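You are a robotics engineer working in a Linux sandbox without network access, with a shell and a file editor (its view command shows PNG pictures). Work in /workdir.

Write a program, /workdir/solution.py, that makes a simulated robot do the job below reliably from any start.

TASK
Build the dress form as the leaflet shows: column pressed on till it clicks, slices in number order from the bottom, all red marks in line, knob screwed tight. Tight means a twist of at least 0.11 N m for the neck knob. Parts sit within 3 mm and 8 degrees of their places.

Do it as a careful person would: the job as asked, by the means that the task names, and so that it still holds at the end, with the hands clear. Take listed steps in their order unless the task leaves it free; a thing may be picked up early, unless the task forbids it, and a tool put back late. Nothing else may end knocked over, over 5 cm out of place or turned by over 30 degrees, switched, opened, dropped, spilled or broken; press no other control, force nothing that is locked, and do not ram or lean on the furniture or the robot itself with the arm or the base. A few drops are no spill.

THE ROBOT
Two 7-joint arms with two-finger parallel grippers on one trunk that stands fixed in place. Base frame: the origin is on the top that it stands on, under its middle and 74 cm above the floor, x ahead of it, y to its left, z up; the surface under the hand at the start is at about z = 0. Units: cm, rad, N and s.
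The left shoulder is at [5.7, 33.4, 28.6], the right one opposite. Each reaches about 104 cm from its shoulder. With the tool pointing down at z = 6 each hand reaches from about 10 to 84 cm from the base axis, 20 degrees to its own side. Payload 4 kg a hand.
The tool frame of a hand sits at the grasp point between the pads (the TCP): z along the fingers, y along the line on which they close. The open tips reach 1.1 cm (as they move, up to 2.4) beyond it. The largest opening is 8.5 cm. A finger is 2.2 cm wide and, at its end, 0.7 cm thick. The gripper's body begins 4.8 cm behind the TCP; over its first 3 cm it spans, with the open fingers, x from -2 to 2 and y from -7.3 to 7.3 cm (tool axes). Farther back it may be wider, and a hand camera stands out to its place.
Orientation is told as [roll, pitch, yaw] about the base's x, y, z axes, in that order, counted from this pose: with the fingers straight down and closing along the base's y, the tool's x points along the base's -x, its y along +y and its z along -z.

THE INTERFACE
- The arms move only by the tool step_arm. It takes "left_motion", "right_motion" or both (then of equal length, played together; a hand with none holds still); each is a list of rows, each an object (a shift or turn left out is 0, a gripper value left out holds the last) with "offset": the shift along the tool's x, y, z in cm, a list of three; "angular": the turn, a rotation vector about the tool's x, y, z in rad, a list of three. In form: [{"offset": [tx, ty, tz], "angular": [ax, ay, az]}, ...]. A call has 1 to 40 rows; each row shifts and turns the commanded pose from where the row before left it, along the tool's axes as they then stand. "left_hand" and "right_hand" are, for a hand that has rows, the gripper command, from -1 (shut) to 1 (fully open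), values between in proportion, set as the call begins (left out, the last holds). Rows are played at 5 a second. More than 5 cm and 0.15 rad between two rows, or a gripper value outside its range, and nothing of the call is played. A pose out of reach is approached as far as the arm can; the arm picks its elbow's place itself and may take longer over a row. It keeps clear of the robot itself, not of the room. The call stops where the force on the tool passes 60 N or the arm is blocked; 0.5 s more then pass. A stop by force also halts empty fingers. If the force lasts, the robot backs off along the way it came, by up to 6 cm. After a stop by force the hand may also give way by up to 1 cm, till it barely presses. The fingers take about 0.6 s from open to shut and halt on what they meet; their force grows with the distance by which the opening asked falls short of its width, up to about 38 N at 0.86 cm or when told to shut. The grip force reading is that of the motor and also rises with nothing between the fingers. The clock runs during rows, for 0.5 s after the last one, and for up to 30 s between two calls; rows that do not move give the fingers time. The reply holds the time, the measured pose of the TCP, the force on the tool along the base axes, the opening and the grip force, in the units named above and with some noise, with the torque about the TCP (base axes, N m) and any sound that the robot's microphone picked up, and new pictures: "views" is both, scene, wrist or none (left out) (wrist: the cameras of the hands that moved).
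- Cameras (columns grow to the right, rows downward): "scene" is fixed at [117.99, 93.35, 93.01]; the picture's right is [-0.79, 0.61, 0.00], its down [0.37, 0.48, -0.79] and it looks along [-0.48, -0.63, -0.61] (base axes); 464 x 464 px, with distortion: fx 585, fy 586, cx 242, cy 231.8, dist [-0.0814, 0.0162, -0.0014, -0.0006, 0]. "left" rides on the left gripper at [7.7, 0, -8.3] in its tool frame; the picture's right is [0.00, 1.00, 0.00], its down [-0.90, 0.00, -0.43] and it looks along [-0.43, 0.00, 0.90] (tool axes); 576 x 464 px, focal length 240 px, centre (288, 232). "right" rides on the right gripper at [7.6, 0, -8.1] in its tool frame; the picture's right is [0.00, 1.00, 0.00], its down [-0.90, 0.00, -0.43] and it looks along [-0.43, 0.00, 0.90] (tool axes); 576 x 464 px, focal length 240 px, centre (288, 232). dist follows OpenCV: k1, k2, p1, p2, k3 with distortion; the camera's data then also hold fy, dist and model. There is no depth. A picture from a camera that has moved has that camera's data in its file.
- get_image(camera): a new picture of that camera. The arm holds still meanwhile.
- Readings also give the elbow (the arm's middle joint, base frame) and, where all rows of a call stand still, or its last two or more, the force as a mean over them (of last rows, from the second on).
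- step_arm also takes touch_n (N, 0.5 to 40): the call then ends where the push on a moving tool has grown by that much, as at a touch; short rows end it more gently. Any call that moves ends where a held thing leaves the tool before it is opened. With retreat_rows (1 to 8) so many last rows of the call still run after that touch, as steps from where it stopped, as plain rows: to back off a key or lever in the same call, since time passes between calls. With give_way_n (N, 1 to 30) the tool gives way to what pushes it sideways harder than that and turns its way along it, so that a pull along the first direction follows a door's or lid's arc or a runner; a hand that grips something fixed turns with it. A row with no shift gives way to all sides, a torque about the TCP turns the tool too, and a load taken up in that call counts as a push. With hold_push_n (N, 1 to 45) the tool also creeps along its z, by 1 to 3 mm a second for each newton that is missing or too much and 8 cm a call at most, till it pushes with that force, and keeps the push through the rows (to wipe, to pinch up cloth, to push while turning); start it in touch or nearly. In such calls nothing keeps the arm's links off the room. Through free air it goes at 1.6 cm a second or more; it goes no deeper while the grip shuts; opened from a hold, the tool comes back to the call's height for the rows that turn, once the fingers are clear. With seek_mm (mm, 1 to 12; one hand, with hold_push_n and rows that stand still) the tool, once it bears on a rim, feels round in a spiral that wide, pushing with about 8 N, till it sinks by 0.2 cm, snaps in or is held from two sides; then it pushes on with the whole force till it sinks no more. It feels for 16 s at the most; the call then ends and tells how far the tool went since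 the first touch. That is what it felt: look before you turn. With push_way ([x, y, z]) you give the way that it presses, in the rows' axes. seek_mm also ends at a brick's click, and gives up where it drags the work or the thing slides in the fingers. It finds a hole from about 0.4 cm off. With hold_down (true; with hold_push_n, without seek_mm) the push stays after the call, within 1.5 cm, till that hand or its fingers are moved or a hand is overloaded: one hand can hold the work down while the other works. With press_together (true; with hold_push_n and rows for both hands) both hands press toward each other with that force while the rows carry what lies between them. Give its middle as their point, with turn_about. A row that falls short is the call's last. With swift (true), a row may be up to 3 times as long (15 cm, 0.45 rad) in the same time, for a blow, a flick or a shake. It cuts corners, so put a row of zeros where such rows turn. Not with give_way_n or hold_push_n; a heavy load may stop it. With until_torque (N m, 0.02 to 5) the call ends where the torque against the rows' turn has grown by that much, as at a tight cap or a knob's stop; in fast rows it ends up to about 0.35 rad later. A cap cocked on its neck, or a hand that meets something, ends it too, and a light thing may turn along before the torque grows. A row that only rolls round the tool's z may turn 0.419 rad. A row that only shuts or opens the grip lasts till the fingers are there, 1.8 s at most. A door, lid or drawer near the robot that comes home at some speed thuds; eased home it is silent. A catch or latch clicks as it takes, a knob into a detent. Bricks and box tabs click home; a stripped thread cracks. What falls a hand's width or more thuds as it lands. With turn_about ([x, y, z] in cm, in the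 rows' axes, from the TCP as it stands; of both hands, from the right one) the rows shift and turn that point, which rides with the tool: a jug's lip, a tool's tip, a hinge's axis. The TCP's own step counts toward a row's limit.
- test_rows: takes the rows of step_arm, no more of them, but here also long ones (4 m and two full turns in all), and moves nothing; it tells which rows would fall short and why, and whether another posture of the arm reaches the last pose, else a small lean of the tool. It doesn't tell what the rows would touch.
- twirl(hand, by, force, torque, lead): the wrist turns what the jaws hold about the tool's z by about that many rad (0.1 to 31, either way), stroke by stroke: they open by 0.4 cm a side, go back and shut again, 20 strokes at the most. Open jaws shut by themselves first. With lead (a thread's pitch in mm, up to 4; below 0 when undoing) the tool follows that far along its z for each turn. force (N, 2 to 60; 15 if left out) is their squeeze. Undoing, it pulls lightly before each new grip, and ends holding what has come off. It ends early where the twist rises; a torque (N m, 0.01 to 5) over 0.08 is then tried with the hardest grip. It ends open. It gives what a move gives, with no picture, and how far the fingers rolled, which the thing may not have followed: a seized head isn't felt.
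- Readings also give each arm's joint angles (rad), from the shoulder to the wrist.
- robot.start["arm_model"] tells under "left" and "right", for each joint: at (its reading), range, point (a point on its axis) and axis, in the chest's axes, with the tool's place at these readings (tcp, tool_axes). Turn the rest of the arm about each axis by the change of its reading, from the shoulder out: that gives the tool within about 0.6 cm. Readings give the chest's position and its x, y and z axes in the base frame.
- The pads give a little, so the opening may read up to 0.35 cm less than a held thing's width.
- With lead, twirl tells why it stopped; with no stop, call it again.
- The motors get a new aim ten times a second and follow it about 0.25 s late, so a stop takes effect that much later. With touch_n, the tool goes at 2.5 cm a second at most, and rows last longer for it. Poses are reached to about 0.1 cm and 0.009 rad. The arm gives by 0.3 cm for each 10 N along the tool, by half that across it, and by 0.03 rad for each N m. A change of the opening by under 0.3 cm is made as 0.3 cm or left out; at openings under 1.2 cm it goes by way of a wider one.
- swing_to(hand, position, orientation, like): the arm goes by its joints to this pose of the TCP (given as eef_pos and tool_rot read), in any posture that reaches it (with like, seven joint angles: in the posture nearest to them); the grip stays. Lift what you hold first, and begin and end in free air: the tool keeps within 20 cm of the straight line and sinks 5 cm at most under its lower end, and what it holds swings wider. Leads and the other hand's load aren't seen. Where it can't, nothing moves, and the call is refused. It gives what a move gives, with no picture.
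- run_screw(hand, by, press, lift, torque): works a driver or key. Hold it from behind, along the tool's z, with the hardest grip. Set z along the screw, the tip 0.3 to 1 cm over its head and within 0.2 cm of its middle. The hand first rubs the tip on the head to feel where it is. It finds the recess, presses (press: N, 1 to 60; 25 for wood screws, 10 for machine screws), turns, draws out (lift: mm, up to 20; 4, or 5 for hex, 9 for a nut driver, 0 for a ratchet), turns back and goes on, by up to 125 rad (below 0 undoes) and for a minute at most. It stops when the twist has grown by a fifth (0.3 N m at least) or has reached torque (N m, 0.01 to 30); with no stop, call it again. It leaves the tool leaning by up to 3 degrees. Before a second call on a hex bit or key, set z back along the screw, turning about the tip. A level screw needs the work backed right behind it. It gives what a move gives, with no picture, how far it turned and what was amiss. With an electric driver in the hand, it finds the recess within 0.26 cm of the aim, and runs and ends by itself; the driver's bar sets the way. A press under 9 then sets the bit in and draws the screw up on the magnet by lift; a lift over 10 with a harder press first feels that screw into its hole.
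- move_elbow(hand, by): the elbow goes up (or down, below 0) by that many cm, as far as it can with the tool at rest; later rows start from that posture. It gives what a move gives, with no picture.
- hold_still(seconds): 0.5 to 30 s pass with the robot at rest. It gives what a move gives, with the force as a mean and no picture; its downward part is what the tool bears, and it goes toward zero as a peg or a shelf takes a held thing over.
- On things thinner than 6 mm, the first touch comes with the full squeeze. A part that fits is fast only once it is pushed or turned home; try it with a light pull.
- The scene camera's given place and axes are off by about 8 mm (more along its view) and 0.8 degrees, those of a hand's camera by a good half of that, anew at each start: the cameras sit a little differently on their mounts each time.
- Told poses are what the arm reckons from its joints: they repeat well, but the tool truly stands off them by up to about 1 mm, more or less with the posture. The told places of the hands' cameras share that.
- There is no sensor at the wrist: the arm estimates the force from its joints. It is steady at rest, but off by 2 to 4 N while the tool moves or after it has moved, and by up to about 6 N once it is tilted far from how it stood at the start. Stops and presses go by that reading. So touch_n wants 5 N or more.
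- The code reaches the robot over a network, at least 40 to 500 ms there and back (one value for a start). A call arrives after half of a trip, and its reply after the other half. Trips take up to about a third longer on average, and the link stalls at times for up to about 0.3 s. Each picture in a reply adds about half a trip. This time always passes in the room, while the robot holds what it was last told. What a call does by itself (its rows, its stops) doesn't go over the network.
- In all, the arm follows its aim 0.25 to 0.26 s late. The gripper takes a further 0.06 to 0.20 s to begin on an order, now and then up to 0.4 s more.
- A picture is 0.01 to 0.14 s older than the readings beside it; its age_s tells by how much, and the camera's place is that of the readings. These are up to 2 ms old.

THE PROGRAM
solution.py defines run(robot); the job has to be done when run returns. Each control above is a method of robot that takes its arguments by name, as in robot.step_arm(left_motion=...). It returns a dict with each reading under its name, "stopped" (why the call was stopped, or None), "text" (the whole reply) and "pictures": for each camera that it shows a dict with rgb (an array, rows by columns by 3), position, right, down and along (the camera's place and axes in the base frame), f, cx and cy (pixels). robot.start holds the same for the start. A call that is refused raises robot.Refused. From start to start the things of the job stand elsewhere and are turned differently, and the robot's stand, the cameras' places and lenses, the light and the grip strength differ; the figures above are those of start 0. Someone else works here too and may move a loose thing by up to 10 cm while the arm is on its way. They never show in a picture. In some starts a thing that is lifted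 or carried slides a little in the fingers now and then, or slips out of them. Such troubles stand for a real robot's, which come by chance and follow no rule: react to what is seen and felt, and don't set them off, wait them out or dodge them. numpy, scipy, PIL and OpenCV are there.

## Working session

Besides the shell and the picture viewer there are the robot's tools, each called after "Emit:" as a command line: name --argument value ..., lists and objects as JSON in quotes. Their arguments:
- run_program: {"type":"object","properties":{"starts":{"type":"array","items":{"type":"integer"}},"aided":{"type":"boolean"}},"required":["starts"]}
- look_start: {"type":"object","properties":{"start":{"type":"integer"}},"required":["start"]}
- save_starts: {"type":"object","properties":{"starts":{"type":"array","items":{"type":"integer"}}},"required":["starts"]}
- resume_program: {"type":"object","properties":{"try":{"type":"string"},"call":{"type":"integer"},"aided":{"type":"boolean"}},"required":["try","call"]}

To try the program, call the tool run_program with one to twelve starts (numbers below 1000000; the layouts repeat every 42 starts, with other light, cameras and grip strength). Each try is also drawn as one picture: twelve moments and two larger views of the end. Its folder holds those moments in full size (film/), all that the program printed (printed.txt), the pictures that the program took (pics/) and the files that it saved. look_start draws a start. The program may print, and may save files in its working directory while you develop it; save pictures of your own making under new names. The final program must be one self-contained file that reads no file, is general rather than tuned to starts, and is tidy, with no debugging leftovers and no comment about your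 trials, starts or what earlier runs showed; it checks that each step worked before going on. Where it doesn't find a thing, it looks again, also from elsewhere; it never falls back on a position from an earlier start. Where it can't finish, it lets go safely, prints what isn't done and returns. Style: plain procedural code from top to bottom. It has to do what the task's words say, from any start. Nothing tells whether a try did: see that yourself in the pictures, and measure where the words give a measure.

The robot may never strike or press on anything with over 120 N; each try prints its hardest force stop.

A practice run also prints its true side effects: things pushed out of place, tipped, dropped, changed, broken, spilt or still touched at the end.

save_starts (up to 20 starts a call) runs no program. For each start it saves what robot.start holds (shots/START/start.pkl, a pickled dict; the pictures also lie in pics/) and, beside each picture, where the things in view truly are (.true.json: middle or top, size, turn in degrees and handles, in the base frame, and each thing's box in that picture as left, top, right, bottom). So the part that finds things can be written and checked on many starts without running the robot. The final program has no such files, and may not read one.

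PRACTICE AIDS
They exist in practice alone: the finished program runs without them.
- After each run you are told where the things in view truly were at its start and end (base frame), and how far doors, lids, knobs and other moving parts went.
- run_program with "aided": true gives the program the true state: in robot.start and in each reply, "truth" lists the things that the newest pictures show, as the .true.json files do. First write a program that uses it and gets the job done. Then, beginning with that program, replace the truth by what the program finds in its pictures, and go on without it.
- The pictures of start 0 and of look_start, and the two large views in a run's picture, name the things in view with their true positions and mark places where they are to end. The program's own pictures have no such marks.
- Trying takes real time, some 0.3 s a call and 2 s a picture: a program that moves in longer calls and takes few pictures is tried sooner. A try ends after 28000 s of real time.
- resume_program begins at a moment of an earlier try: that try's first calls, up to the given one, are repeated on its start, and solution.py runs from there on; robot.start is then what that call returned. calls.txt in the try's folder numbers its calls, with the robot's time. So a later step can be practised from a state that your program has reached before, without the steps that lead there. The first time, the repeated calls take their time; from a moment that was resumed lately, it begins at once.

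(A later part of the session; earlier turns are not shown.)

Emit:
run_program --starts '[16,43,51,46,48,11,17,42,47,49,55,61]'

```text
start 16: the program ran to its end; ended at 1166 s after 453 calls; force stops 0; side effects: none; picture: runs/017_start16/film.png
truly, at the start (base frame, cm): form foot middle [51.5, 7.0, 2.7], turned 90.0 degrees; form slice middle [48.8, 21.1, 2.2], turned 96.0 degrees; form slice middle [39.0, -5.2, 2.2], turned 97.0 degrees; form slice middle [63.5, -13.4, 2.2], turned -15.0 degrees; form slice middle [39.2, 30.6, 2.2], turned 90.0 degrees; form slice middle [49.2, -16.6, 2.2], turned 5.0 degrees; form slice middle [44.2, 47.4, 2.2], turned -91.0 degrees; form slice middle [49.9, 32.8, 2.2], turned 132.0 degrees; form slice middle [48.7, -31.1, 2.2], turned -58.0 degrees; form slice middle [59.2, 19.2, 2.2], turned 90.0 degrees; form slice middle [39.6, -16.6, 2.2], turned 94.0 degrees; form slice middle [47.2, -5.2, 2.2], turned 85.0 degrees; form slice middle [64.7, 4.1, 1.9], turned -83.0 degrees; form slice middle [39.1, 19.2, 2.2], turned 87.0 degrees; form slice middle [63.8, -30.0, 3.4], turned 177.0 degrees; form neck middle [64.1, -36.9, 1.1], turned -163.0 degrees
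truly, at the end (base frame, cm): form foot middle [51.5, 7.0, 2.7], turned 90.0 degrees; form slice middle [51.4, 7.0, 8.2], turned 90.0 degrees; form slice middle [51.3, 7.0, 9.4], turned 90.0 degrees; form slice middle [51.4, 6.9, 10.6], turned 89.0 degrees; form slice middle [51.5, 6.9, 11.8], turned 90.0 degrees; form slice middle [51.6, 6.9, 13.0], turned 90.0 degrees; form slice middle [51.6, 6.9, 14.2], turned 89.0 degrees; form slice middle [51.7, 7.0, 15.4], turned 90.0 degrees; form slice middle [51.8, 7.0, 16.6], turned 90.0 degrees; form slice middle [52.0, 7.0, 17.8], turned 90.0 degrees; form slice middle [52.0, 7.0, 19.0], turned 90.0 degrees; form slice middle [51.8, 7.0, 20.2], turned 90.0 degrees; form slice middle [51.6, 6.9, 21.4], turned 90.0 degrees; form slice middle [51.6, 6.9, 22.6], turned 89.0 degrees; form slice middle [51.6, 6.9, 25.0], turned 89.0 degrees; form neck middle [51.7, 7.0, 25.1], turned -80.0 degrees
51.57 7.09 22.87 yaw 89.3 tilt 0.2] [-0.26  0.   -0.29] 0.96 off axis [0.42 1.53]
 845.5    steer [ 0.19 -0.07  0.  ] [-0.19  0.07 -0.36]
 850.1    down [-0.49  0.27 -1.06] False [-0.4, 0.5, 1.0]
 855.1    placed [51.53 7.12 24.09 yaw -46.3 tilt 0.2] [-0.39  0.22 -0.08] 0.56
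 862.2 confirm collar collar 0.79 [37.84 7.12 2.19 yaw -0.2 tilt 0.2]
 862.2    sweep right [ 1.03  1.03  0.11  0.94 -0.06  1.64 -0.92] [ 1.09  0.7   0.32  1.57 -0.26  0.91 -1.72] 0.97
 872.4 pick collar right [37.86 7.05 2.18 yaw -0.7 tilt 0.3] 0.07 0.82 slant 0.0 open 2.0 cost 0.69
 877.9    shut 2.58 2.66 26.1 [ 0.16 -0.19  0.36] [0.1, 1.1, 1.7]
 884.1    in hand [ 0.04 -0.38  0.98] [ 5.05 -1.77  0.63] 0.67
 884.1    stack neck [51.53 7.13 24.10 yaw -46.3 tilt 0.0] [-0.01  0.12  0.  ] 0.54 off axis [0.01 1.87]
 887.8    steer [0.3  0.62 0.  ] [-0.2  -0.12 -0.34]
 890.4    down [ 0.5   0.38 -0.24] False [-0.6, 1.2, 2.5]
 896.6    placed [51.56 7.16 26.10 yaw 43.5 tilt 0.1] [ 0.27  0.31 -0.01] 0.79
 903.5 confirm knob knob 0.85 [36.18 38.80 1.19 yaw -61.2 tilt 0.2]
 903.5 bracing plan left 0.0 [ 2.   -1.48  0.  ] 2.52
 903.5 bracing plan right 0.0 [ 0.   -1.48  0.  ] 2.55
 915.3 pick knob left [36.20 38.63 1.19 yaw -62.1 tilt 0.1] 0.17 0.87 slant 0.0 open 2.0 cost 1.92
 921.4    shut 2.48 2.48 26.9 [ 0.44 -0.24  0.02] [-1.0, 0.8, 1.2]
 934.4 brace right [ 0.17  0.75 -0.    1.82 -1.68  1.4  -0.57] (np.float64(0.15651101117041322), np.float64(0.005039405483912478))
 939.9    shut 3.23 3.23 26.7 [-0.1  -0.13  0.18] [1.0, 1.4, 2.4]
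 948.5    in hand [-0.6   1.05  0.89] [ -8.87 -10.88  17.97] 0.76
 948.5    stack collar [51.57 6.84 26.08 yaw 43.6 tilt 0.3] [ 0.08 -3.22 -0.15] 0.68 off axis [ 0.36 -1.04]
 950.9    steer [-0.04 -0.23 -0.  ] [0.04 0.23 0.48]
 953.3    down [ 0.34 -0.07  5.98] True [0.5, -1.0, 2.7]
 960.6    first turn 4.24 [ 0.13  0.66 -0.79  1.13  0.44  1.53  2.31] [ 0.04 -0.67  4.88] [-0.4, 2.0, 5.0] 
 963.9    pull [-0.4  0.4  1.4] [-0.2, 2.4, -0.5] 1.9 
 965.7    pull [-0.3  0.3  3.3] [1.1, 1.9, -4.4] 3.8 
1029.5    twirl [-0.89  2.95] [-0.57  0.74  0.3 ] 3.77 3.23 fingers rolled: 13.265 / strokes: 5
1104.2    twirl [-0.87  2.96] [-0.07  0.84 -1.7 ] 3.77 3.23 fingers rolled: 15.708 / strokes: 6
1145.5    twirl [-0.34  0.89] [ 0.03  0.34 -1.2 ] 3.71 3.23 fingers rolled: 4.835 / strokes: 4 / stopped: the twist at the wrist rose to the torque asked for
1149.4    knob [51.55 6.82 26.45 yaw 43.4 tilt 0.0] [-0.22 -0.19  0.47] 0.66
The dress form is built and its knob is tight.

start 43: the program ran to its end; ended at 1167 s after 494 calls; force stops 0; side effects: none; picture: runs/017_start43/film.png
truly, at the start (base frame, cm): form foot middle [49.6, 10.1, 2.7], turned 158.0 degrees; form slice middle [32.7, 12.6, 2.2], turned -123.0 degrees; form slice middle [46.9, -13.0, 2.2], turned -125.0 degrees; form slice middle [70.0, -7.2, 2.2], turned 35.0 degrees; form slice middle [13.9, 15.3, 2.2], turned 70.0 degrees; form slice middle [78.6, -10.2, 2.2], turned 22.0 degrees; form slice middle [17.1, 38.4, 1.7], turned 136.0 degrees; form slice middle [26.9, 43.9, 1.9], turned 50.0 degrees; form slice middle [67.3, -26.0, 2.2], turned -94.0 degrees; form slice middle [45.7, 24.9, 1.9], turned 163.0 degrees; form slice middle [41.5, -6.2, 2.2], turned 44.0 degrees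; form slice middle [52.6, -4.3, 2.2], turned 129.0 degrees; form slice middle [36.6, 32.6, 2.2], turned 116.0 degrees; form slice middle [28.2, 5.9, 2.2], turned 132.0 degrees; form slice middle [59.6, -13.3, 3.4], turned 90.0 degrees; form neck middle [80.5, -18.5, 1.1], turned -137.0 degrees
truly, at the end (base frame, cm): form foot middle [49.6, 10.1, 2.7], turned 158.0 degrees; form slice middle [49.5, 10.0, 8.2], turned 158.0 degrees; form slice middle [49.5, 10.0, 9.4], turned 158.0 degrees; form slice middle [49.6, 10.1, 10.6], turned 158.0 degrees; form slice middle [49.6, 10.2, 11.8], turned 158.0 degrees; form slice middle [49.7, 10.3, 13.0], turned 158.0 degrees; form slice middle [49.7, 10.3, 14.2], turned 158.0 degrees; form slice middle [49.6, 10.3, 15.4], turned 158.0 degrees; form slice middle [49.7, 10.4, 16.6], turned 158.0 degrees; form slice middle [49.7, 10.6, 17.8], turned 158.0 degrees; form slice middle [49.7, 10.6, 19.0], turned 158.0 degrees; form slice middle [49.6, 10.4, 20.2], turned 158.0 degrees; form slice middle [49.5, 10.2, 21.4], turned 158.0 degrees; form slice middle [49.5, 10.1, 22.6], turned 158.0 degrees; form slice middle [49.5, 10.2, 25.0], turned 158.0 degrees; form neck middle [49.6, 10.3, 25.1], turned -98.0 degrees
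24.9 tilt 0.1] [-0.56 -0.76 -0.06] 0.54 off axis [-1.34  1.51]
 866.5    steer [-0.01 -0.15 -0.  ] [0.01 0.15 0.19]
 868.8    down [0.21 0.05 1.09] False [1.1, 0.1, 4.2]
 873.4    placed [49.48 10.38 26.12 yaw 20.0 tilt 0.0] [-0.13  0.47  0.23] 0.74
 882.1    elbow right -0.81 -0.13 (np.float64(0.08188971435583646), np.float64(0.00284678015428963))
 882.1 confirm knob knob 0.85 [15.14 27.47 1.19 yaw -31.4 tilt 0.2]
 882.1 bracing plan left 1.05 [ 1.   -1.57 -0.8 ] 2.32
 882.1 bracing plan right 0.97 [ 3.   -1.57  0.  ] 2.32
 886.2 pick knob right [15.17 27.52 1.19 yaw -31.8 tilt 0.4] 0.06 0.91 slant 0.15 open 2.0 cost 8.56
 890.8    shut 2.48 2.48 29.6 [ 0.1   0.34 -0.22] [1.4, 0.9, 1.3]
 892.9    places 12 fall 0.0
 907.6    in hand [-0.13 -0.49  0.8 ] [  3.78 -10.35   1.49] 0.79
 911.2 put down [50.93 -8.44 1.20 yaw -30.0 tilt 0.0] True [-0.77  0.11 -0.79] [0.1, 1.0, 0.9]
 919.2 confirm knob knob 0.87 [50.85 -8.37 1.19 yaw -11.5 tilt 0.2]
 919.2 bracing plan left 1.05 [ 1.   -1.57 -0.8 ] 2.32
 919.2 bracing plan right 0.97 [ 3.   -1.57  0.  ] 2.32
 922.9 pick knob right [50.86 -8.38 1.18 yaw -11.6 tilt 0.2] 0.02 0.89 slant 0.0 open 2.0 cost 0.24
 927.6    shut 2.39 2.48 29.8 [ 0.03 -0.1   0.06] [0.6, 1.9, 1.5]
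 934.1    elbow right 0.77 0.57 (np.float64(0.11090536506409325), np.float64(0.0037115446767451376))
 945.9 brace left [-0.34  1.   -0.4   1.41 -0.98  1.7  -0.81] (np.float64(0.1324972199552625), np.float64(0.0017151706961532327))
 950.4    shut 6.6 6.56 30.0 [ 0.5  -0.33 -0.51] [0.1, -3.9, -1.9]
 954.4    in hand [-0.33  0.78  0.76] [ -6.98 -11.06  17.66] 0.79
 954.4    stack collar [49.68 10.18 26.07 yaw 19.0 tilt 0.1] [ 2.02 -1.97 -0.33] 0.78 off axis [0.55 0.  ]
 957.2    steer [-0.44  0.55  0.  ] [-0.76  0.05 -1.93]
 959.2    down [-0.56  0.45  5.87] True [0.9, -0.1, 2.7]
 965.5    first turn 3.64 [ 0.86  0.78  0.22  0.71 -0.15  1.65 -2.49] [-0.76  0.25  5.17] [-1.8, 3.9, 7.4] 
 968.3    pull [ 0.  -0.3  0.2] [-2.3, 3.4, 0.9] 0.3 
 969.9    pull [-0.1 -0.7  0.9] [-2.0, 4.2, -1.9] 2.3 
1045.2    twirl [ 0.38 -2.8 ] [-1.58  0.07 -2.6 ] 3.6 6.6 fingers rolled: 16.057 / strokes: 6
1119.3    twirl [ 0.4 -2.8] [-1.48  0.37 -2.1 ] 3.6 6.6 fingers rolled: 15.708 / strokes: 6
1147.3    twirl [ 0.13 -1.44] [-1.28  0.17 -0.1 ] 3.6 6.6 fingers rolled: 2.618 / strokes: 3 / stopped: the twist at the wrist rose to the torque asked for
1152.5    knob [49.57 10.18 26.59 yaw 19.4 tilt 0.2] [-1.08 -0.05  1.93] 0.66
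The dress form is built and its knob is tight.

start 51: the program ran to its end; ended at 1083 s after 460 calls; force stops 0; side effects: none; picture: runs/017_start51/film.png
truly, at the start (base frame, cm): form foot middle [45.6, 6.0, 2.7], turned 135.0 degrees; form slice middle [35.1, 12.8, 2.2], turned 129.0 degrees; form slice middle [45.4, -11.5, 2.2], turned 142.0 degrees; form slice middle [65.8, -4.3, 2.2], turned -43.0 degrees; form slice middle [13.3, 11.8, 1.9], turned 47.0 degrees; form slice middle [61.0, 4.8, 2.2], turned -125.0 degrees; form slice middle [10.7, 26.0, 2.2], turned 37.0 degrees; form slice middle [27.4, 41.6, 2.2], turned 174.0 degrees; form slice middle [67.8, -27.8, 2.2], turned -123.0 degrees; form slice middle [23.7, 20.4, 2.2], turned 166.0 degrees; form slice middle [53.9, -19.1, 2.2], turned 139.0 degrees; form slice middle [52.6, -4.3, 2.2], turned 129.0 degrees; form slice middle [32.9, 30.2, 2.2], turned -20.0 degrees; form slice middle [28.2, 5.9, 2.2], turned 132.0 degrees; form slice middle [60.3, -23.5, 3.4], turned 41.0 degrees; form neck middle [72.8, 0.1, 1.1], turned -39.0 degrees
truly, at the end (base frame, cm): form foot middle [45.6, 6.0, 2.7], turned 135.0 degrees; form slice middle [45.5, 5.9, 8.2], turned 135.0 degrees; form slice middle [45.5, 5.9, 9.4], turned 135.0 degrees; form slice middle [45.5, 5.9, 10.6], turned 135.0 degrees; form slice middle [45.6, 6.0, 11.8], turned 135.0 degrees; form slice middle [45.7, 6.0, 13.0], turned 135.0 degrees; form slice middle [45.7, 6.0, 14.2], turned 135.0 degrees; form slice middle [45.7, 6.0, 15.4], turned 135.0 degrees; form slice middle [45.7, 6.1, 16.6], turned 135.0 degrees; form slice middle [45.8, 6.3, 17.8], turned 135.0 degrees; form slice middle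 [45.9, 6.3, 19.0], turned 135.0 degrees; form slice middle [45.7, 6.0, 20.2], turned 135.0 degrees; form slice middle [45.6, 5.9, 21.4], turned 135.0 degrees; form slice middle [45.5, 5.8, 22.6], turned 135.0 degrees; form slice middle [45.6, 5.8, 25.0], turned 136.0 degrees; form neck middle [45.6, 5.9, 25.1], turned -53.0 degrees
2, 3.6]
 808.9    elbow right 0.69 0.32 (np.float64(0.11721042408539255), np.float64(0.006508401715131355))
 808.9 confirm knob knob 0.64 [56.48 -8.34 1.18 yaw -18.4 tilt 0.0]
 808.9 bracing plan left 1.31 [ 1.   -1.57 -1.6 ] 2.32
 808.9 bracing plan right 0.2 [ 0.   -1.48 -1.6 ] 2.46
 808.9    sweep right [ 0.26  0.73  0.32  1.94 -1.55  0.74 -2.32] [ 0.19  0.85 -0.5   1.35  0.43  1.05  2.12] 2.27
 822.0 pick knob right [56.57 -8.44 1.19 yaw -18.0 tilt 0.5] 0.13 0.93 slant 0.0 open 2.0 cost 0.26
 826.6    shut 2.48 2.48 43.0 [-0.39 -0.29  0.41] [0.7, -0.1, 0.2]
 839.9    elbow right 0.98 0.52 (np.float64(0.08544003745317412), np.float64(0.00734506169136864))
 846.2 brace left [-0.25  1.22 -0.79  1.11 -0.62  1.8  -1.11] (np.float64(0.024916292029482943), np.float64(0.0008948816221753752))
 850.7    shut 6.54 6.56 43.2 [0.6  0.63 0.39] [2.1, 0.9, 0.0]
 850.7 no glide right [-0.48  0.36 -0.    1.31 -0.    1.47 -2.67] [53.5  6.1 34.6] (0.029789400757204258, array([ 0.00326094,  0.00090237, -0.        ])) [0.67]
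 850.7    sweep right [-0.48  0.36 -0.    1.31 -0.    1.47 -2.67] [-0.17  0.7  -1.4   1.36  0.69  1.62  2.  ] 1.97
 864.5    elbow right -1.4 -0.53 (np.float64(0.07141428428542698), np.float64(0.0028263063630263067))
 864.5    stopover [44.95 -9.99 31.95]
 867.3    far fit knob 0.79 0.88 (np.float64(0.20597045887826737), np.float64(0.0347999845520602))
 867.3    in hand [-1.48 -1.21  2.25] [-20.97   7.92   0.38] 0.88
 867.3    stack collar [45.60 5.66 26.11 yaw -2.4 tilt 0.1] [ 0.33 -2.24  0.07] 0.73 off axis [ 0.83 -2.05]
 869.4    steer [-0.27 -0.08 -0.  ] [0.27 0.08 0.28]
 871.6    down [0.47 0.08 4.18] False [1.7, -0.6, 7.5]
 879.2    first turn 4.6 [ 1.    0.59  0.44  1.1  -0.25  1.47 -1.92] [ 0.37 -2.02  3.18] [3.7, 1.3, 5.4] 
 881.9    pull [-0.1  0.   1.4] [2.9, 4.3, 0.0] -0.2 
 883.5    pull [-0.5 -0.4  2.4] [3.1, 4.7, -3.1] 1.9 
 885.1    pull [-0.4 -0.4  3.7] [2.7, 3.8, -5.4] 3.8 
 949.3    twirl [ 0.53 -2.95] [-0.49  2.01 -0.2 ] 3.74 6.61 fingers rolled: 13.614 / strokes: 5
1023.6    twirl [ 0.45 -2.81] [-1.19  2.51 -2.4 ] 3.67 6.61 fingers rolled: 15.533 / strokes: 6
1062.9    twirl [-0.24  0.08] [-0.49  1.81 -0.1 ] 3.6 6.61 fingers rolled: 3.822 / strokes: 4 / stopped: the twist at the wrist rose to the torque asked for
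1066.5    knob [45.64 5.79 26.45 yaw -2.3 tilt 0.2] [0.37 1.35 0.51] 0.77
1080.6    elbow left -0.71 -0.53 (np.float64(0.06082762530298411), np.float64(0.0020085663392977703))
The dress form is built and its knob is tight.

start 46: the program ran to its end; ended at 995 s after 437 calls; force stops 0; side effects: none; picture: runs/017_start46/film.png
truly, at the start (base frame, cm): form foot middle [49.1, 2.5, 2.7], turned 135.0 degrees; form slice middle [32.3, 18.0, 2.2], turned -118.0 degrees; form slice middle [48.9, -15.0, 2.2], turned 142.0 degrees; form slice middle [70.4, -11.4, 2.2], turned -101.0 degrees; form slice middle [18.0, 12.0, 2.2], turned 173.0 degrees; form slice middle [66.4, 2.7, 2.2], turned -120.0 degrees; form slice middle [27.2, 25.8, 2.2], turned -58.0 degrees; form slice middle [31.9, 32.8, 2.2], turned -117.0 degrees; form slice middle [84.0, -13.9, 2.0], turned -142.0 degrees; form slice middle [45.9, 16.5, 2.2], turned 135.0 degrees; form slice middle [67.7, -27.6, 2.2], turned 112.0 degrees; form slice middle [56.1, -7.8, 2.2], turned 129.0 degrees; form slice middle [42.2, 26.1, 2.2], turned 134.0 degrees; form slice middle [28.5, 4.2, 2.2], turned 101.0 degrees; form slice middle [58.7, -19.2, 3.4], turned 15.0 degrees; form neck middle [73.4, 0.2, 1.1], turned -50.0 degrees
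truly, at the end (base frame, cm): form foot middle [49.2, 2.5, 2.7], turned 135.0 degrees; form slice middle [49.0, 2.4, 8.2], turned 135.0 degrees; form slice middle [49.0, 2.4, 9.4], turned 135.0 degrees; form slice middle [49.1, 2.5, 10.6], turned 135.0 degrees; form slice middle [49.2, 2.6, 11.8], turned 135.0 degrees; form slice middle [49.2, 2.6, 13.0], turned 136.0 degrees; form slice middle [49.3, 2.6, 14.2], turned 135.0 degrees; form slice middle [49.3, 2.6, 15.4], turned 135.0 degrees; form slice middle [49.3, 2.7, 16.6], turned 135.0 degrees; form slice middle [49.4, 2.8, 17.8], turned 134.0 degrees; form slice middle [49.5, 2.8, 19.0], turned 135.0 degrees; form slice middle [49.3, 2.6, 20.2], turned 135.0 degrees; form slice middle [49.2, 2.5, 21.4], turned 135.0 degrees; form slice middle [49.1, 2.4, 22.6], turned 135.0 degrees; form slice middle [49.1, 2.5, 25.0], turned 135.0 degrees; form neck middle [49.1, 2.5, 25.1], turned -124.0 degrees
e arm can: row 1 (row 1: the arm would meet the other arm; short by 1.9 cm and 0.0 rad)
 756.0    sweep right [ 1.14  0.78 -0.5   1.47  0.42  1.    0.08] [-0.81  0.41 -0.52  1.29  0.2   1.49  2.64] 0.53
 757.3 glide missed right 84.17 0.52 [ 1.14  0.78 -0.5   1.47  0.42  1.    0.08] right hand out of reach, approached as far as the arm can: row 1 (row 1: the arm would meet the other arm; short by 2.0 cm and 0.0 rad)
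 757.3    sweep right [ 1.14  0.78 -0.5   1.47  0.42  1.    0.08] [-0.52  0.36 -0.07  1.31  0.03  1.47  1.2 ] 0.53
 758.5 glide missed right 84.17 1.08 [ 1.14  0.78 -0.5   1.47  0.42  1.    0.08] right hand out of reach, approached as far as the arm can: row 1 (row 1: the arm would meet the other arm; short by 2.0 cm and 0.0 rad)
 758.5    sweep right [ 1.14  0.78 -0.5   1.47  0.42  1.    0.08] [-0.52  0.36 -0.07  1.31  0.03  1.47  1.2 ] 0.53
 759.8 glide missed right 84.17 1.08 [ 1.14  0.78 -0.5   1.47  0.42  1.    0.08] right hand out of reach, approached as far as the arm can: row 1 (row 1: the arm would meet the other arm; short by 2.0 cm and 0.0 rad)
 759.8 no glide right [ 1.14  0.78 -0.5   1.47  0.42  1.    0.08] [ 47. -54.  34.] (-2.4, array([ 0., -0.,  0.])) [0.]
 761.5    stopover [30.12 10.04 14.08]
 775.1 brace left [-0.16  1.29 -0.83  0.91 -0.62  1.82 -1.21] (np.float64(0.10002733162906141), np.float64(0.0006432693679523764))
 779.5    shut 6.55 6.56 37.4 [-0.28  0.09  0.09] [1.9, 1.2, 3.5]
 784.6    in hand [-1.3  -0.14  0.38] [ 2.03 -2.95  5.36] 0.86
 784.6    stack collar [49.11 2.50 26.11 yaw 2.1 tilt 0.1] [-0.78  1.14  0.15] 0.81 off axis [-1.22  0.23]
 786.8    steer [-0.34 -0.1  -0.  ] [0.34 0.1  0.76]
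 789.2    down [0.74 0.4  6.36] True [-1.7, 0.1, 1.6]
 796.7    first turn 4.6 [ 0.89  0.64  0.43  1.02 -0.25  1.53 -2.09] [ 0.24 -0.    5.76] [0.1, 1.9, 5.5] 
 799.5    pull [ 0.  -0.1  0.4] [0.0, 1.1, -2.2] 0.8 
 801.2    pull [-0.2 -0.1  1.9] [0.3, 1.1, -5.6] 3.6 
 876.9    twirl [ 0.49 -2.78] [-0.09  1.24 -0.8 ] 3.81 6.61 fingers rolled: 16.406 / strokes: 6
 950.8    twirl [ 0.47 -2.79] [-0.09  0.54 -1.7 ] 3.75 6.61 fingers rolled: 15.708 / strokes: 6
 976.5    twirl [ 0.12 -1.32] [-0.29  0.84  0.7 ] 3.75 6.61 fingers rolled: 1.257 / strokes: 3 / stopped: the twist at the wrist rose to the torque asked for
 980.0    knob [49.21 2.54 26.54 yaw 2.4 tilt 0.2] [0.96 0.46 1.39] 0.84
 993.0    elbow left -0.7 -0.49 (np.float64(0.10630145812734874), np.float64(0.005388179401494333))
The dress form is built and its knob is tight.

start 48: the program ran to its end; ended at 1103 s after 444 calls; force stops 0; side effects: none; picture: runs/017_start48/film.png
truly, at the start (base frame, cm): form foot middle [51.5, 7.0, 2.7], turned 90.0 degrees; form slice middle [47.1, 18.8, 2.2], turned -50.0 degrees; form slice middle [38.1, -8.5, 2.2], turned 96.0 degrees; form slice middle [56.7, -14.7, 2.2], turned -77.0 degrees; form slice middle [36.8, 35.3, 2.2], turned -139.0 degrees; form slice middle [58.9, -5.2, 2.2], turned 94.0 degrees; form slice middle [51.5, 38.7, 2.2], turned -126.0 degrees; form slice middle [64.8, 43.8, 1.9], turned 83.0 degrees; form slice middle [46.7, -33.2, 2.2], turned -35.0 degrees; form slice middle [62.0, 19.1, 2.2], turned -74.0 degrees; form slice middle [40.3, -20.5, 2.2], turned 38.0 degrees; form slice middle [50.1, -4.6, 2.2], turned -26.0 degrees; form slice middle [61.5, 35.1, 2.2], turned 154.0 degrees; form slice middle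 [39.1, 19.2, 2.2], turned 87.0 degrees; form slice middle [60.6, -26.5, 3.4], turned 170.0 degrees; form neck middle [60.4, -35.6, 1.1], turned -1.0 degrees
truly, at the end (base frame, cm): form foot middle [51.5, 7.0, 2.7], turned 90.0 degrees; form slice middle [51.4, 7.0, 8.2], turned 90.0 degrees; form slice middle [51.3, 7.0, 9.4], turned 90.0 degrees; form slice middle [51.5, 7.0, 10.6], turned 90.0 degrees; form slice middle [51.6, 7.0, 11.8], turned 90.0 degrees; form slice middle [51.7, 7.0, 13.0], turned 90.0 degrees; form slice middle [51.7, 7.0, 14.2], turned 90.0 degrees; form slice middle [51.8, 7.0, 15.4], turned 90.0 degrees; form slice middle [51.9, 7.0, 16.6], turned 90.0 degrees; form slice middle [52.0, 7.1, 17.8], turned 90.0 degrees; form slice middle [52.1, 7.1, 19.0], turned 90.0 degrees; form slice middle [51.9, 7.1, 20.2], turned 89.0 degrees; form slice middle [51.7, 7.1, 21.4], turned 89.0 degrees; form slice middle [51.7, 7.2, 22.6], turned 89.0 degrees; form slice middle [51.7, 7.1, 25.0], turned 89.0 degrees; form neck middle [51.8, 7.2, 25.1], turned -5.0 degrees
[ 0.5  -0.74 -0.08] 0.96 off axis [2.44 2.34]
 794.8    steer [ 0.14 -0.04 -0.  ] [-0.14  0.04  0.09]
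 799.3    down [ 0.06 -0.36 -0.51] False [-0.8, 0.3, 2.1]
 804.3    placed [51.76 7.08 24.08 yaw -45.6 tilt 0.0] [-0.49 -0.16 -0.24] 0.77
 808.6    sweep right [ 0.72  0.56 -0.03  1.86 -0.15  0.63  0.95] [1.05 0.87 0.1  1.23 0.15 1.39 0.54] 1.24
 812.5 confirm collar collar 0.74 [37.94 7.03 2.21 yaw -0.0 tilt 0.1]
 812.5    sweep right [1.05 0.87 0.1  1.23 0.15 1.39 0.54] [ 0.9   0.69  0.    1.56 -0.    0.89  0.68] 1.16
 819.8 pick collar right [37.95 7.05 2.20 yaw -0.1 tilt 0.1] 0.03 0.73 slant 0.0 open 2.0 cost 0.64
 824.9    shut 2.55 2.66 31.0 [0.24 0.6  0.26] [0.3, 0.6, 4.4]
 830.2    in hand [0.26 0.87 0.52] [ -7.84 -12.51  18.39] 0.79
 830.2    stack neck [51.74 7.10 24.09 yaw -46.2 tilt 0.2] [-0.2   0.2  -0.07] 0.8 off axis [1.75 2.38]
 832.3    steer [0.13 0.25 0.  ] [-0.13 -0.25 -0.39]
 834.8    down [-0.03 -0.15  0.31] False [0.6, -0.3, 6.4]
 840.1    placed [51.73 7.03 26.12 yaw -1.2 tilt 0.1] [-0.1  -0.67  0.19] 0.79
 849.6 confirm knob knob 0.89 [54.98 50.52 0.00 yaw -74.4 tilt 0.2]
 849.6 bracing plan left 0.0 [ 2.   -1.48  0.  ] 2.58
 849.6 bracing plan right 0.0 [ 0.   -1.48  0.  ] 2.52
 852.8 pick knob left [54.98 50.53 -0.00 yaw -74.5 tilt 0.2] 0.01 0.9 slant 0.0 open 2.0 cost 0.24
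 858.1    shut 2.47 2.48 30.6 [-0.58 -0.13  0.04] [0.7, -0.8, 2.4]
 873.6 brace right [ 0.16  0.75 -0.    1.79 -1.65  1.4  -0.6 ] (np.float64(0.09502766044627575), np.float64(0.007691508202394015))
 878.4    shut 3.25 3.23 30.9 [-0.14  0.17  0.08] [-1.8, 0.7, 1.9]
 889.1    in hand [-1.04 -0.67  0.93] [13.87 -5.    3.1 ] 0.87
 889.1    stack collar [51.80 7.00 26.12 yaw -1.4 tilt 0.1] [ 0.65 -0.31  0.21] 0.73 off axis [2.3  1.41]
 891.6    steer [ 0.1  -0.27 -0.  ] [-0.1   0.27  0.22]
 893.9    down [-0.1   0.37  5.92] True [0.1, -0.9, 2.8]
 901.6    first turn 4.6 [ 0.27  0.59 -0.48  1.14  0.27  1.48  1.71] [-0.2  -1.43  5.32] [1.5, 0.8, 4.5] 
 904.6    pull [-0.5  0.1  1.4] [2.8, 1.3, -2.4] 3.2 
 968.4    twirl [-0.84  2.96] [0.34 0.5  0.3 ] 3.77 3.25 fingers rolled: 13.963 / strokes: 5
1042.5    twirl [-0.85  2.95] [ 0.04  0.2  -2.2 ] 3.77 3.25 fingers rolled: 15.708 / strokes: 6
1084.4    twirl [-0.22  0.4 ] [-0.06  0.8  -0.6 ] 3.72 3.25 fingers rolled: 4.189 / strokes: 4 / stopped: the twist at the wrist rose to the torque asked for
1088.3    knob [51.77 6.96 26.45 yaw -1.6 tilt 0.0] [-0.22 -0.37  0.53] 0.86
The dress form is built and its knob is tight.

start 11: the program ran to its end; ended at 961 s after 416 calls; force stops 0; side effects: none; picture: runs/017_start11/film.png
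truly, at the start (base frame, cm): form foot middle [56.5, 2.0, 2.7], turned 90.0 degrees; form slice middle [53.9, 14.2, 2.2], turned 84.0 degrees; form slice middle [44.0, -10.2, 2.2], turned 97.0 degrees; form slice middle [63.7, -21.6, 2.2], turned 87.0 degrees; form slice middle [41.6, 27.3, 2.2], turned 1.0 degrees; form slice middle [65.3, -10.6, 2.2], turned -170.0 degrees; form slice middle [50.7, 37.3, 2.2], turned 167.0 degrees; form slice middle [55.4, 23.6, 2.2], turned -26.0 degrees; form slice middle [64.6, -37.4, 2.2], turned -89.0 degrees; form slice middle [68.2, 15.5, 2.2], turned 27.0 degrees; form slice middle [51.5, -32.4, 2.2], turned 69.0 degrees; form slice middle [54.8, -13.3, 2.2], turned 175.0 degrees; form slice middle [63.8, 25.6, 2.2], turned 97.0 degrees; form slice middle [44.1, 14.2, 2.2], turned 87.0 degrees; form slice middle [46.7, -24.0, 3.4], turned -179.0 degrees; form neck middle [66.8, -28.7, 2.2], turned 4.0 degrees
truly, at the end (base frame, cm): form foot middle [56.5, 2.0, 2.7], turned 90.0 degrees; form slice middle [56.4, 2.0, 8.2], turned 89.0 degrees; form slice middle [56.3, 2.0, 9.4], turned 89.0 degrees; form slice middle [56.4, 2.0, 10.6], turned 89.0 degrees; form slice middle [56.5, 2.0, 11.8], turned 89.0 degrees; form slice middle [56.6, 2.1, 13.0], turned 89.0 degrees; form slice middle [56.5, 2.1, 14.2], turned 89.0 degrees; form slice middle [56.5, 2.1, 15.4], turned 89.0 degrees; form slice middle [56.6, 2.1, 16.6], turned 89.0 degrees; form slice middle [56.8, 2.0, 17.8], turned 90.0 degrees; form slice middle [56.9, 2.0, 19.0], turned 90.0 degrees; form slice middle [56.6, 2.0, 20.2], turned 90.0 degrees; form slice middle [56.5, 2.0, 21.4], turned 90.0 degrees; form slice middle [56.5, 2.1, 22.6], turned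 90.0 degrees; form slice middle [56.5, 2.0, 25.0], turned 90.0 degrees; form neck middle [56.6, 2.0, 25.1], turned 0.0 degrees
96] [-8.62 21.69 -3.28] 0.74
 655.6    stack slice 14 [56.58 2.17 22.88 yaw 90.0 tilt 0.2] [ 0.68  1.13 -0.19] 0.93 off axis [0.6  1.02]
 658.6    steer [-0.87 -0.09  0.  ] [ 0.17  0.59 -0.53]
 663.1    down [ 0.07 -0.41 -0.93] False [0.8, 1.1, 1.9]
 667.9    placed [56.57 2.14 24.10 yaw 90.9 tilt 0.2] [-0.15 -0.2  -0.03] 0.71
 675.5 confirm collar collar 0.83 [42.81 2.08 2.14 yaw -0.1 tilt 0.4]
 675.5    sweep right [-0.21  0.84 -0.54  2.09 -1.04  0.33  2.43] [ 0.92  0.69  0.27  1.59 -0.23  0.89  1.  ] 1.25
 683.9 pick collar right [42.81 2.05 2.14 yaw -0.2 tilt 0.4] 0.03 0.8 slant 0.0 open 2.0 cost 0.66
 688.3    shut 2.56 2.66 27.7 [ 0.42  0.01 -0.08] [0.0, 0.6, 1.9]
 693.7    in hand [-0.05  0.31 -0.21] [ -8.21 -11.33  -4.35] 0.78
 693.7    stack neck [56.60 2.16 24.10 yaw 90.9 tilt 0.0] [ 0.32  0.12 -0.02] 0.76 off axis [0.77 0.94]
 695.5    steer [-0.04 -0.01 -0.  ] [0.04 0.01 0.49]
 697.9    down [ 0.54 -0.69  0.39] False [0.7, 2.0, 4.3]
 702.2    placed [56.61 2.09 26.11 yaw 0.3 tilt 0.1] [ 0.1  -0.68  0.1 ] 0.85
 714.8 confirm knob knob 0.73 [63.05 45.23 0.00 yaw -83.6 tilt 0.1]
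 714.8 bracing plan left 0.0 [ 2.   -1.48  0.  ] 2.56
 714.8 bracing plan right 0.0 [ 0.   -1.48  0.  ] 2.51
 718.4 pick knob left [63.00 45.23 -0.01 yaw -84.6 tilt 0.4] 0.05 0.81 slant 0.0 open 2.0 cost 0.26
 723.2    shut 2.4 2.48 27.8 [-0.16  0.69  0.27] [-0.1, 0.6, 1.0]
 737.7 brace right [ 0.04  0.82 -0.03  1.64 -1.55  1.45 -0.69] (np.float64(0.10417722648740281), np.float64(0.007345261186218204))
 742.4    shut 3.23 3.23 27.5 [-0.08 -0.04  0.18] [-0.8, -0.2, 0.5]
 749.4    in hand [-1.49  0.72  1.18] [-13.44 -13.49  14.13] 0.88
 749.4    stack collar [56.52 1.93 26.09 yaw 1.1 tilt 0.2] [-0.87 -1.56 -0.06] 0.87 off axis [-0.01 -1.29]
 753.1    steer [ 0.16 -0.88  0.  ] [-0.86 -0.02  0.84]
 755.6    down [-0.36 -0.02  5.24] True [0.1, 0.4, 1.5]
 762.3    first turn 3.93 [ 0.3   0.82 -0.71  0.78  0.48  1.67  2.44] [-0.16 -0.12  4.74] [-0.6, 1.4, 5.0] 
 765.1    pull [-0.4  0.3  1.3] [-0.2, 1.6, -3.8] 2.8 
 840.4    twirl [-0.68  2.79] [-0.04  0.47  0.6 ] 3.58 3.23 fingers rolled: 16.057 / strokes: 6
 915.0    twirl [-0.67  2.8 ] [-0.24  1.47 -1.2 ] 3.58 3.23 fingers rolled: 15.708 / strokes: 6
 944.7    twirl [-0.44  1.74] [-0.74  0.07 -0.4 ] 3.65 3.23 fingers rolled: 2.566 / strokes: 3 / stopped: the twist at the wrist rose to the torque asked for
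 948.9    knob [56.49 1.93 26.47 yaw 0.8 tilt 0.0] [-0.37 -0.06  0.71] 0.74
The dress form is built and its knob is tight.

start 17: the program ran to its end; ended at 976 s after 428 calls; force stops 0; side effects: none; picture: runs/017_start17/film.png
truly, at the start (base frame, cm): form foot middle [56.5, 2.0, 2.7], turned 90.0 degrees; form slice middle [68.1, 3.9, 2.2], turned 37.0 degrees; form slice middle [44.0, -10.2, 2.2], turned 97.0 degrees; form slice middle [67.2, -29.1, 2.2], turned 11.0 degrees; form slice middle [36.1, 31.0, 1.0], turned 82.0 degrees; form slice middle [67.0, -18.4, 2.2], turned 111.0 degrees; form slice middle [64.2, 42.6, 2.2], turned 96.0 degrees; form slice middle [55.4, 23.9, 2.2], turned -126.0 degrees; form slice middle [50.7, -40.0, 1.8], turned -33.0 degrees; form slice middle [59.4, 14.3, 2.2], turned 179.0 degrees; form slice middle [44.6, -21.6, 2.2], turned 94.0 degrees; form slice middle [56.2, -14.4, 2.2], turned -101.0 degrees; form slice middle [45.7, 30.7, 2.2], turned -20.0 degrees; form slice middle [44.1, 14.2, 2.2], turned 87.0 degrees; form slice middle [52.9, -24.4, 3.4], turned -122.0 degrees; form neck middle [65.4, -38.6, 2.2], turned -31.0 degrees
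truly, at the end (base frame, cm): form foot middle [56.5, 2.0, 2.7], turned 90.0 degrees; form slice middle [56.4, 2.0, 8.2], turned 91.0 degrees; form slice middle [56.3, 2.0, 9.4], turned 92.0 degrees; form slice middle [56.4, 2.0, 10.6], turned 92.0 degrees; form slice middle [56.5, 2.0, 11.8], turned 92.0 degrees; form slice middle [56.5, 2.0, 13.0], turned 92.0 degrees; form slice middle [56.4, 2.0, 14.2], turned 92.0 degrees; form slice middle [56.5, 1.9, 15.4], turned 92.0 degrees; form slice middle [56.6, 2.0, 16.6], turned 92.0 degrees; form slice middle [56.7, 2.0, 17.8], turned 92.0 degrees; form slice middle [56.7, 2.0, 19.0], turned 92.0 degrees; form slice middle [56.4, 2.0, 20.2], turned 92.0 degrees; form slice middle [56.2, 2.0, 21.4], turned 92.0 degrees; form slice middle [56.1, 2.0, 22.6], turned 92.0 degrees; form slice middle [56.1, 2.0, 25.0], turned 91.0 degrees; form neck middle [56.2, 2.0, 25.1], turned -31.0 degrees
 -0.34  0.  ] [-0.3   0.34 -0.49]
 683.3    down [-0.4   0.34 -0.99] False [-0.5, -1.3, 1.6]
 687.6    placed [56.19 2.01 24.11 yaw -88.6 tilt 0.1] [-0.56  0.8   0.08] 0.78
 691.3    sweep right [ 0.38  0.6  -0.29  1.81  0.08  0.67  0.89] [-0.06  0.95 -0.46  1.61 -0.31  0.9   1.49] 1.26
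 695.5 confirm collar collar 0.77 [42.66 2.00 2.19 yaw -0.1 tilt 0.1]
 695.5    sweep right [-0.07  0.95 -0.48  1.61 -0.29  0.9   1.47] [ 0.6   0.7  -0.27  1.58  0.22  0.89  0.63] 1.28
 704.7 pick collar right [42.69 2.00 2.19 yaw -0.2 tilt 0.2] 0.03 0.79 slant 0.0 open 2.0 cost 0.66
 709.5    shut 2.57 2.66 39.8 [ 0.02 -0.07  0.03] [-0.6, -1.4, 1.4]
 714.8    in hand [ 0.57 -1.71 -0.48] [ 4.95 -8.3  34.46] 0.71
 714.8    stack neck [56.21 2.01 24.10 yaw -88.6 tilt 0.0] [ 0.13  0.03 -0.  ] 0.82 off axis [-1.98  0.23]
 716.7    steer [-0.41 -0.17 -0.  ] [0.41 0.17 0.25]
 719.1    down [0.61 0.57 1.25] False [-0.7, -0.5, 4.2]
 723.4    placed [56.26 1.96 26.11 yaw 1.6 tilt 0.2] [ 0.56 -0.53  0.11] 0.81
 731.2 confirm knob knob 0.9 [58.17 45.23 0.01 yaw -80.6 tilt 0.2]
 731.2 bracing plan left 0.0 [ 2.   -1.48  0.  ] 2.52
 731.2 bracing plan right 0.0 [ 0.   -1.48  0.  ] 2.51
 734.3 pick knob left [58.15 45.19 0.01 yaw -79.0 tilt 0.5] 0.04 0.82 slant 0.0 open 2.0 cost 0.26
 739.2    shut 2.45 2.48 39.2 [ 0.31 -0.39 -0.29] [0.7, 1.2, 1.3]
 753.3 brace right [ 0.04  0.82 -0.01  1.64 -1.54  1.47 -0.69] (np.float64(0.05520570367817786), np.float64(0.004208988727339138))
 757.9    shut 3.24 3.23 40.0 [-0.65 -0.2   0.28] [0.3, 0.3, 4.9]
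 765.9    in hand [ 0.14 -0.23 -0.1 ] [ 5.24 -3.82 -5.26] 0.83
 765.9    stack collar [56.11 2.05 26.11 yaw 1.6 tilt 0.1] [-1.48  0.86  0.05] 0.8 off axis [-2.9   0.55]
 768.6    steer [-0.52  0.23 -0.  ] [-0.18  0.77  0.68]
 771.1    down [-0.28  0.67  5.38] True [-0.1, 0.5, 0.5]
 777.4    first turn 3.76 [ 0.41  0.75 -0.4   0.84  0.28  1.6   2.29] [ 0.02 -0.73  4.38] [1.9, 3.4, 4.7] 
 780.2    pull [-0.1  0.4  0.8] [3.3, 3.2, -1.1] 1.0 
 781.8    pull [0.  0.2 2. ] [2.6, 3.5, -3.2] 2.3 
 845.4    twirl [-0.61  2.75] [-0.84 -0.47  0.1 ] 3.6 3.24 fingers rolled: 13.09 / strokes: 5
 918.9    twirl [-0.65  2.73] [ 0.26  0.63 -1.5 ] 3.6 3.24 fingers rolled: 15.708 / strokes: 6
 959.5    twirl [-0.29  1.04] [ 0.86  0.03 -1.  ] 3.67 3.24 fingers rolled: 5.166 / strokes: 4 / stopped: the twist at the wrist rose to the torque asked for
 963.1    knob [56.08 2.10 26.50 yaw 1.8 tilt 0.2] [-0.32  0.52  0.96] 0.85
The dress form is built and its knob is tight.

start 42: the program ran to its end; ended at 1218 s after 491 calls; force stops 0; side effects: none; picture: runs/017_start42/film.png
truly, at the start (base frame, cm): form foot middle [51.5, 7.0, 2.7], turned 90.0 degrees; form slice middle [48.9, 19.2, 2.2], turned 84.0 degrees; form slice middle [39.0, -5.2, 2.2], turned 97.0 degrees; form slice middle [57.0, -14.7, 2.2], turned 175.0 degrees; form slice middle [39.2, 36.6, 2.2], turned -45.0 degrees; form slice middle [59.2, -27.1, 2.2], turned 141.0 degrees; form slice middle [53.9, 48.7, 1.9], turned 1.0 degrees; form slice middle [56.2, 28.5, 2.2], turned 80.0 degrees; form slice middle [42.9, -31.9, 2.2], turned -156.0 degrees; form slice middle [57.3, 18.0, 2.2], turned -91.0 degrees; form slice middle [39.6, -16.6, 2.2], turned 94.0 degrees; form slice middle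 [49.1, -5.2, 2.2], turned 84.0 degrees; form slice middle [64.8, 36.6, 1.9], turned -97.0 degrees; form slice middle [38.9, 22.7, 2.2], turned 67.0 degrees; form slice middle [48.9, -16.6, 3.4], turned 90.0 degrees; form neck middle [55.7, -36.2, 1.1], turned -22.0 degrees
truly, at the end (base frame, cm): form foot middle [51.5, 7.0, 2.7], turned 90.0 degrees; form slice middle [51.4, 7.0, 8.2], turned 90.0 degrees; form slice middle [51.4, 7.0, 9.4], turned 90.0 degrees; form slice middle [51.5, 7.1, 10.6], turned 90.0 degrees; form slice middle [51.6, 7.0, 11.8], turned 90.0 degrees; form slice middle [51.7, 7.0, 13.0], turned 90.0 degrees; form slice middle [51.7, 7.1, 14.2], turned 90.0 degrees; form slice middle [51.7, 7.0, 15.4], turned 90.0 degrees; form slice middle [51.8, 7.0, 16.6], turned 89.0 degrees; form slice middle [52.0, 7.0, 17.8], turned 90.0 degrees; form slice middle [52.1, 7.1, 19.0], turned 89.0 degrees; form slice middle [51.8, 7.0, 20.2], turned 90.0 degrees; form slice middle [51.7, 7.0, 21.4], turned 90.0 degrees; form slice middle [51.6, 7.0, 22.6], turned 90.0 degrees; form slice middle [51.7, 7.0, 25.0], turned 91.0 degrees; form neck middle [51.7, 7.0, 25.1], turned 86.0 degrees
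8.7    placed [51.82 7.00 24.09 yaw -0.5 tilt 0.2] [ 1.21 -0.59 -0.12] 0.52
 921.8    sweep right [ 1.    0.7  -0.18  1.58  0.33  0.91 -1.87] [ 0.98  1.22 -0.16  0.61  0.15  1.85 -1.56] 0.04
 928.1 confirm collar collar 0.81 [37.93 7.05 2.20 yaw -0.2 tilt 0.2]
 928.1    sweep right [ 0.98  1.22 -0.13  0.6   0.12  1.85 -1.54] [ 0.87  0.69 -0.04  1.56  0.03  0.89 -1.96] 0.05
 936.8 pick collar right [37.98 7.01 2.20 yaw -0.7 tilt 0.3] 0.06 0.8 slant 0.0 open 2.0 cost 0.66
 941.9    shut 2.56 2.66 36.0 [-0.16  0.04  0.04] [0.4, -0.6, -0.8]
 947.1    in hand [ 0.27 -0.1   0.79] [ 1.12  1.46 -3.5 ] 0.71
 947.1    stack neck [51.75 6.96 24.11 yaw 0.3 tilt 0.1] [-0.7  -0.4   0.12] 0.49 off axis [ 1.98 -0.11]
 950.3    steer [-0.55 -0.14 -0.  ] [0.35 0.24 0.07]
 952.9    down [-0.35  0.44 -0.13] False [0.5, 0.0, 0.2]
 958.3    placed [51.75 7.09 26.11 yaw 44.3 tilt 0.1] [-0.    1.28  0.15] 0.85
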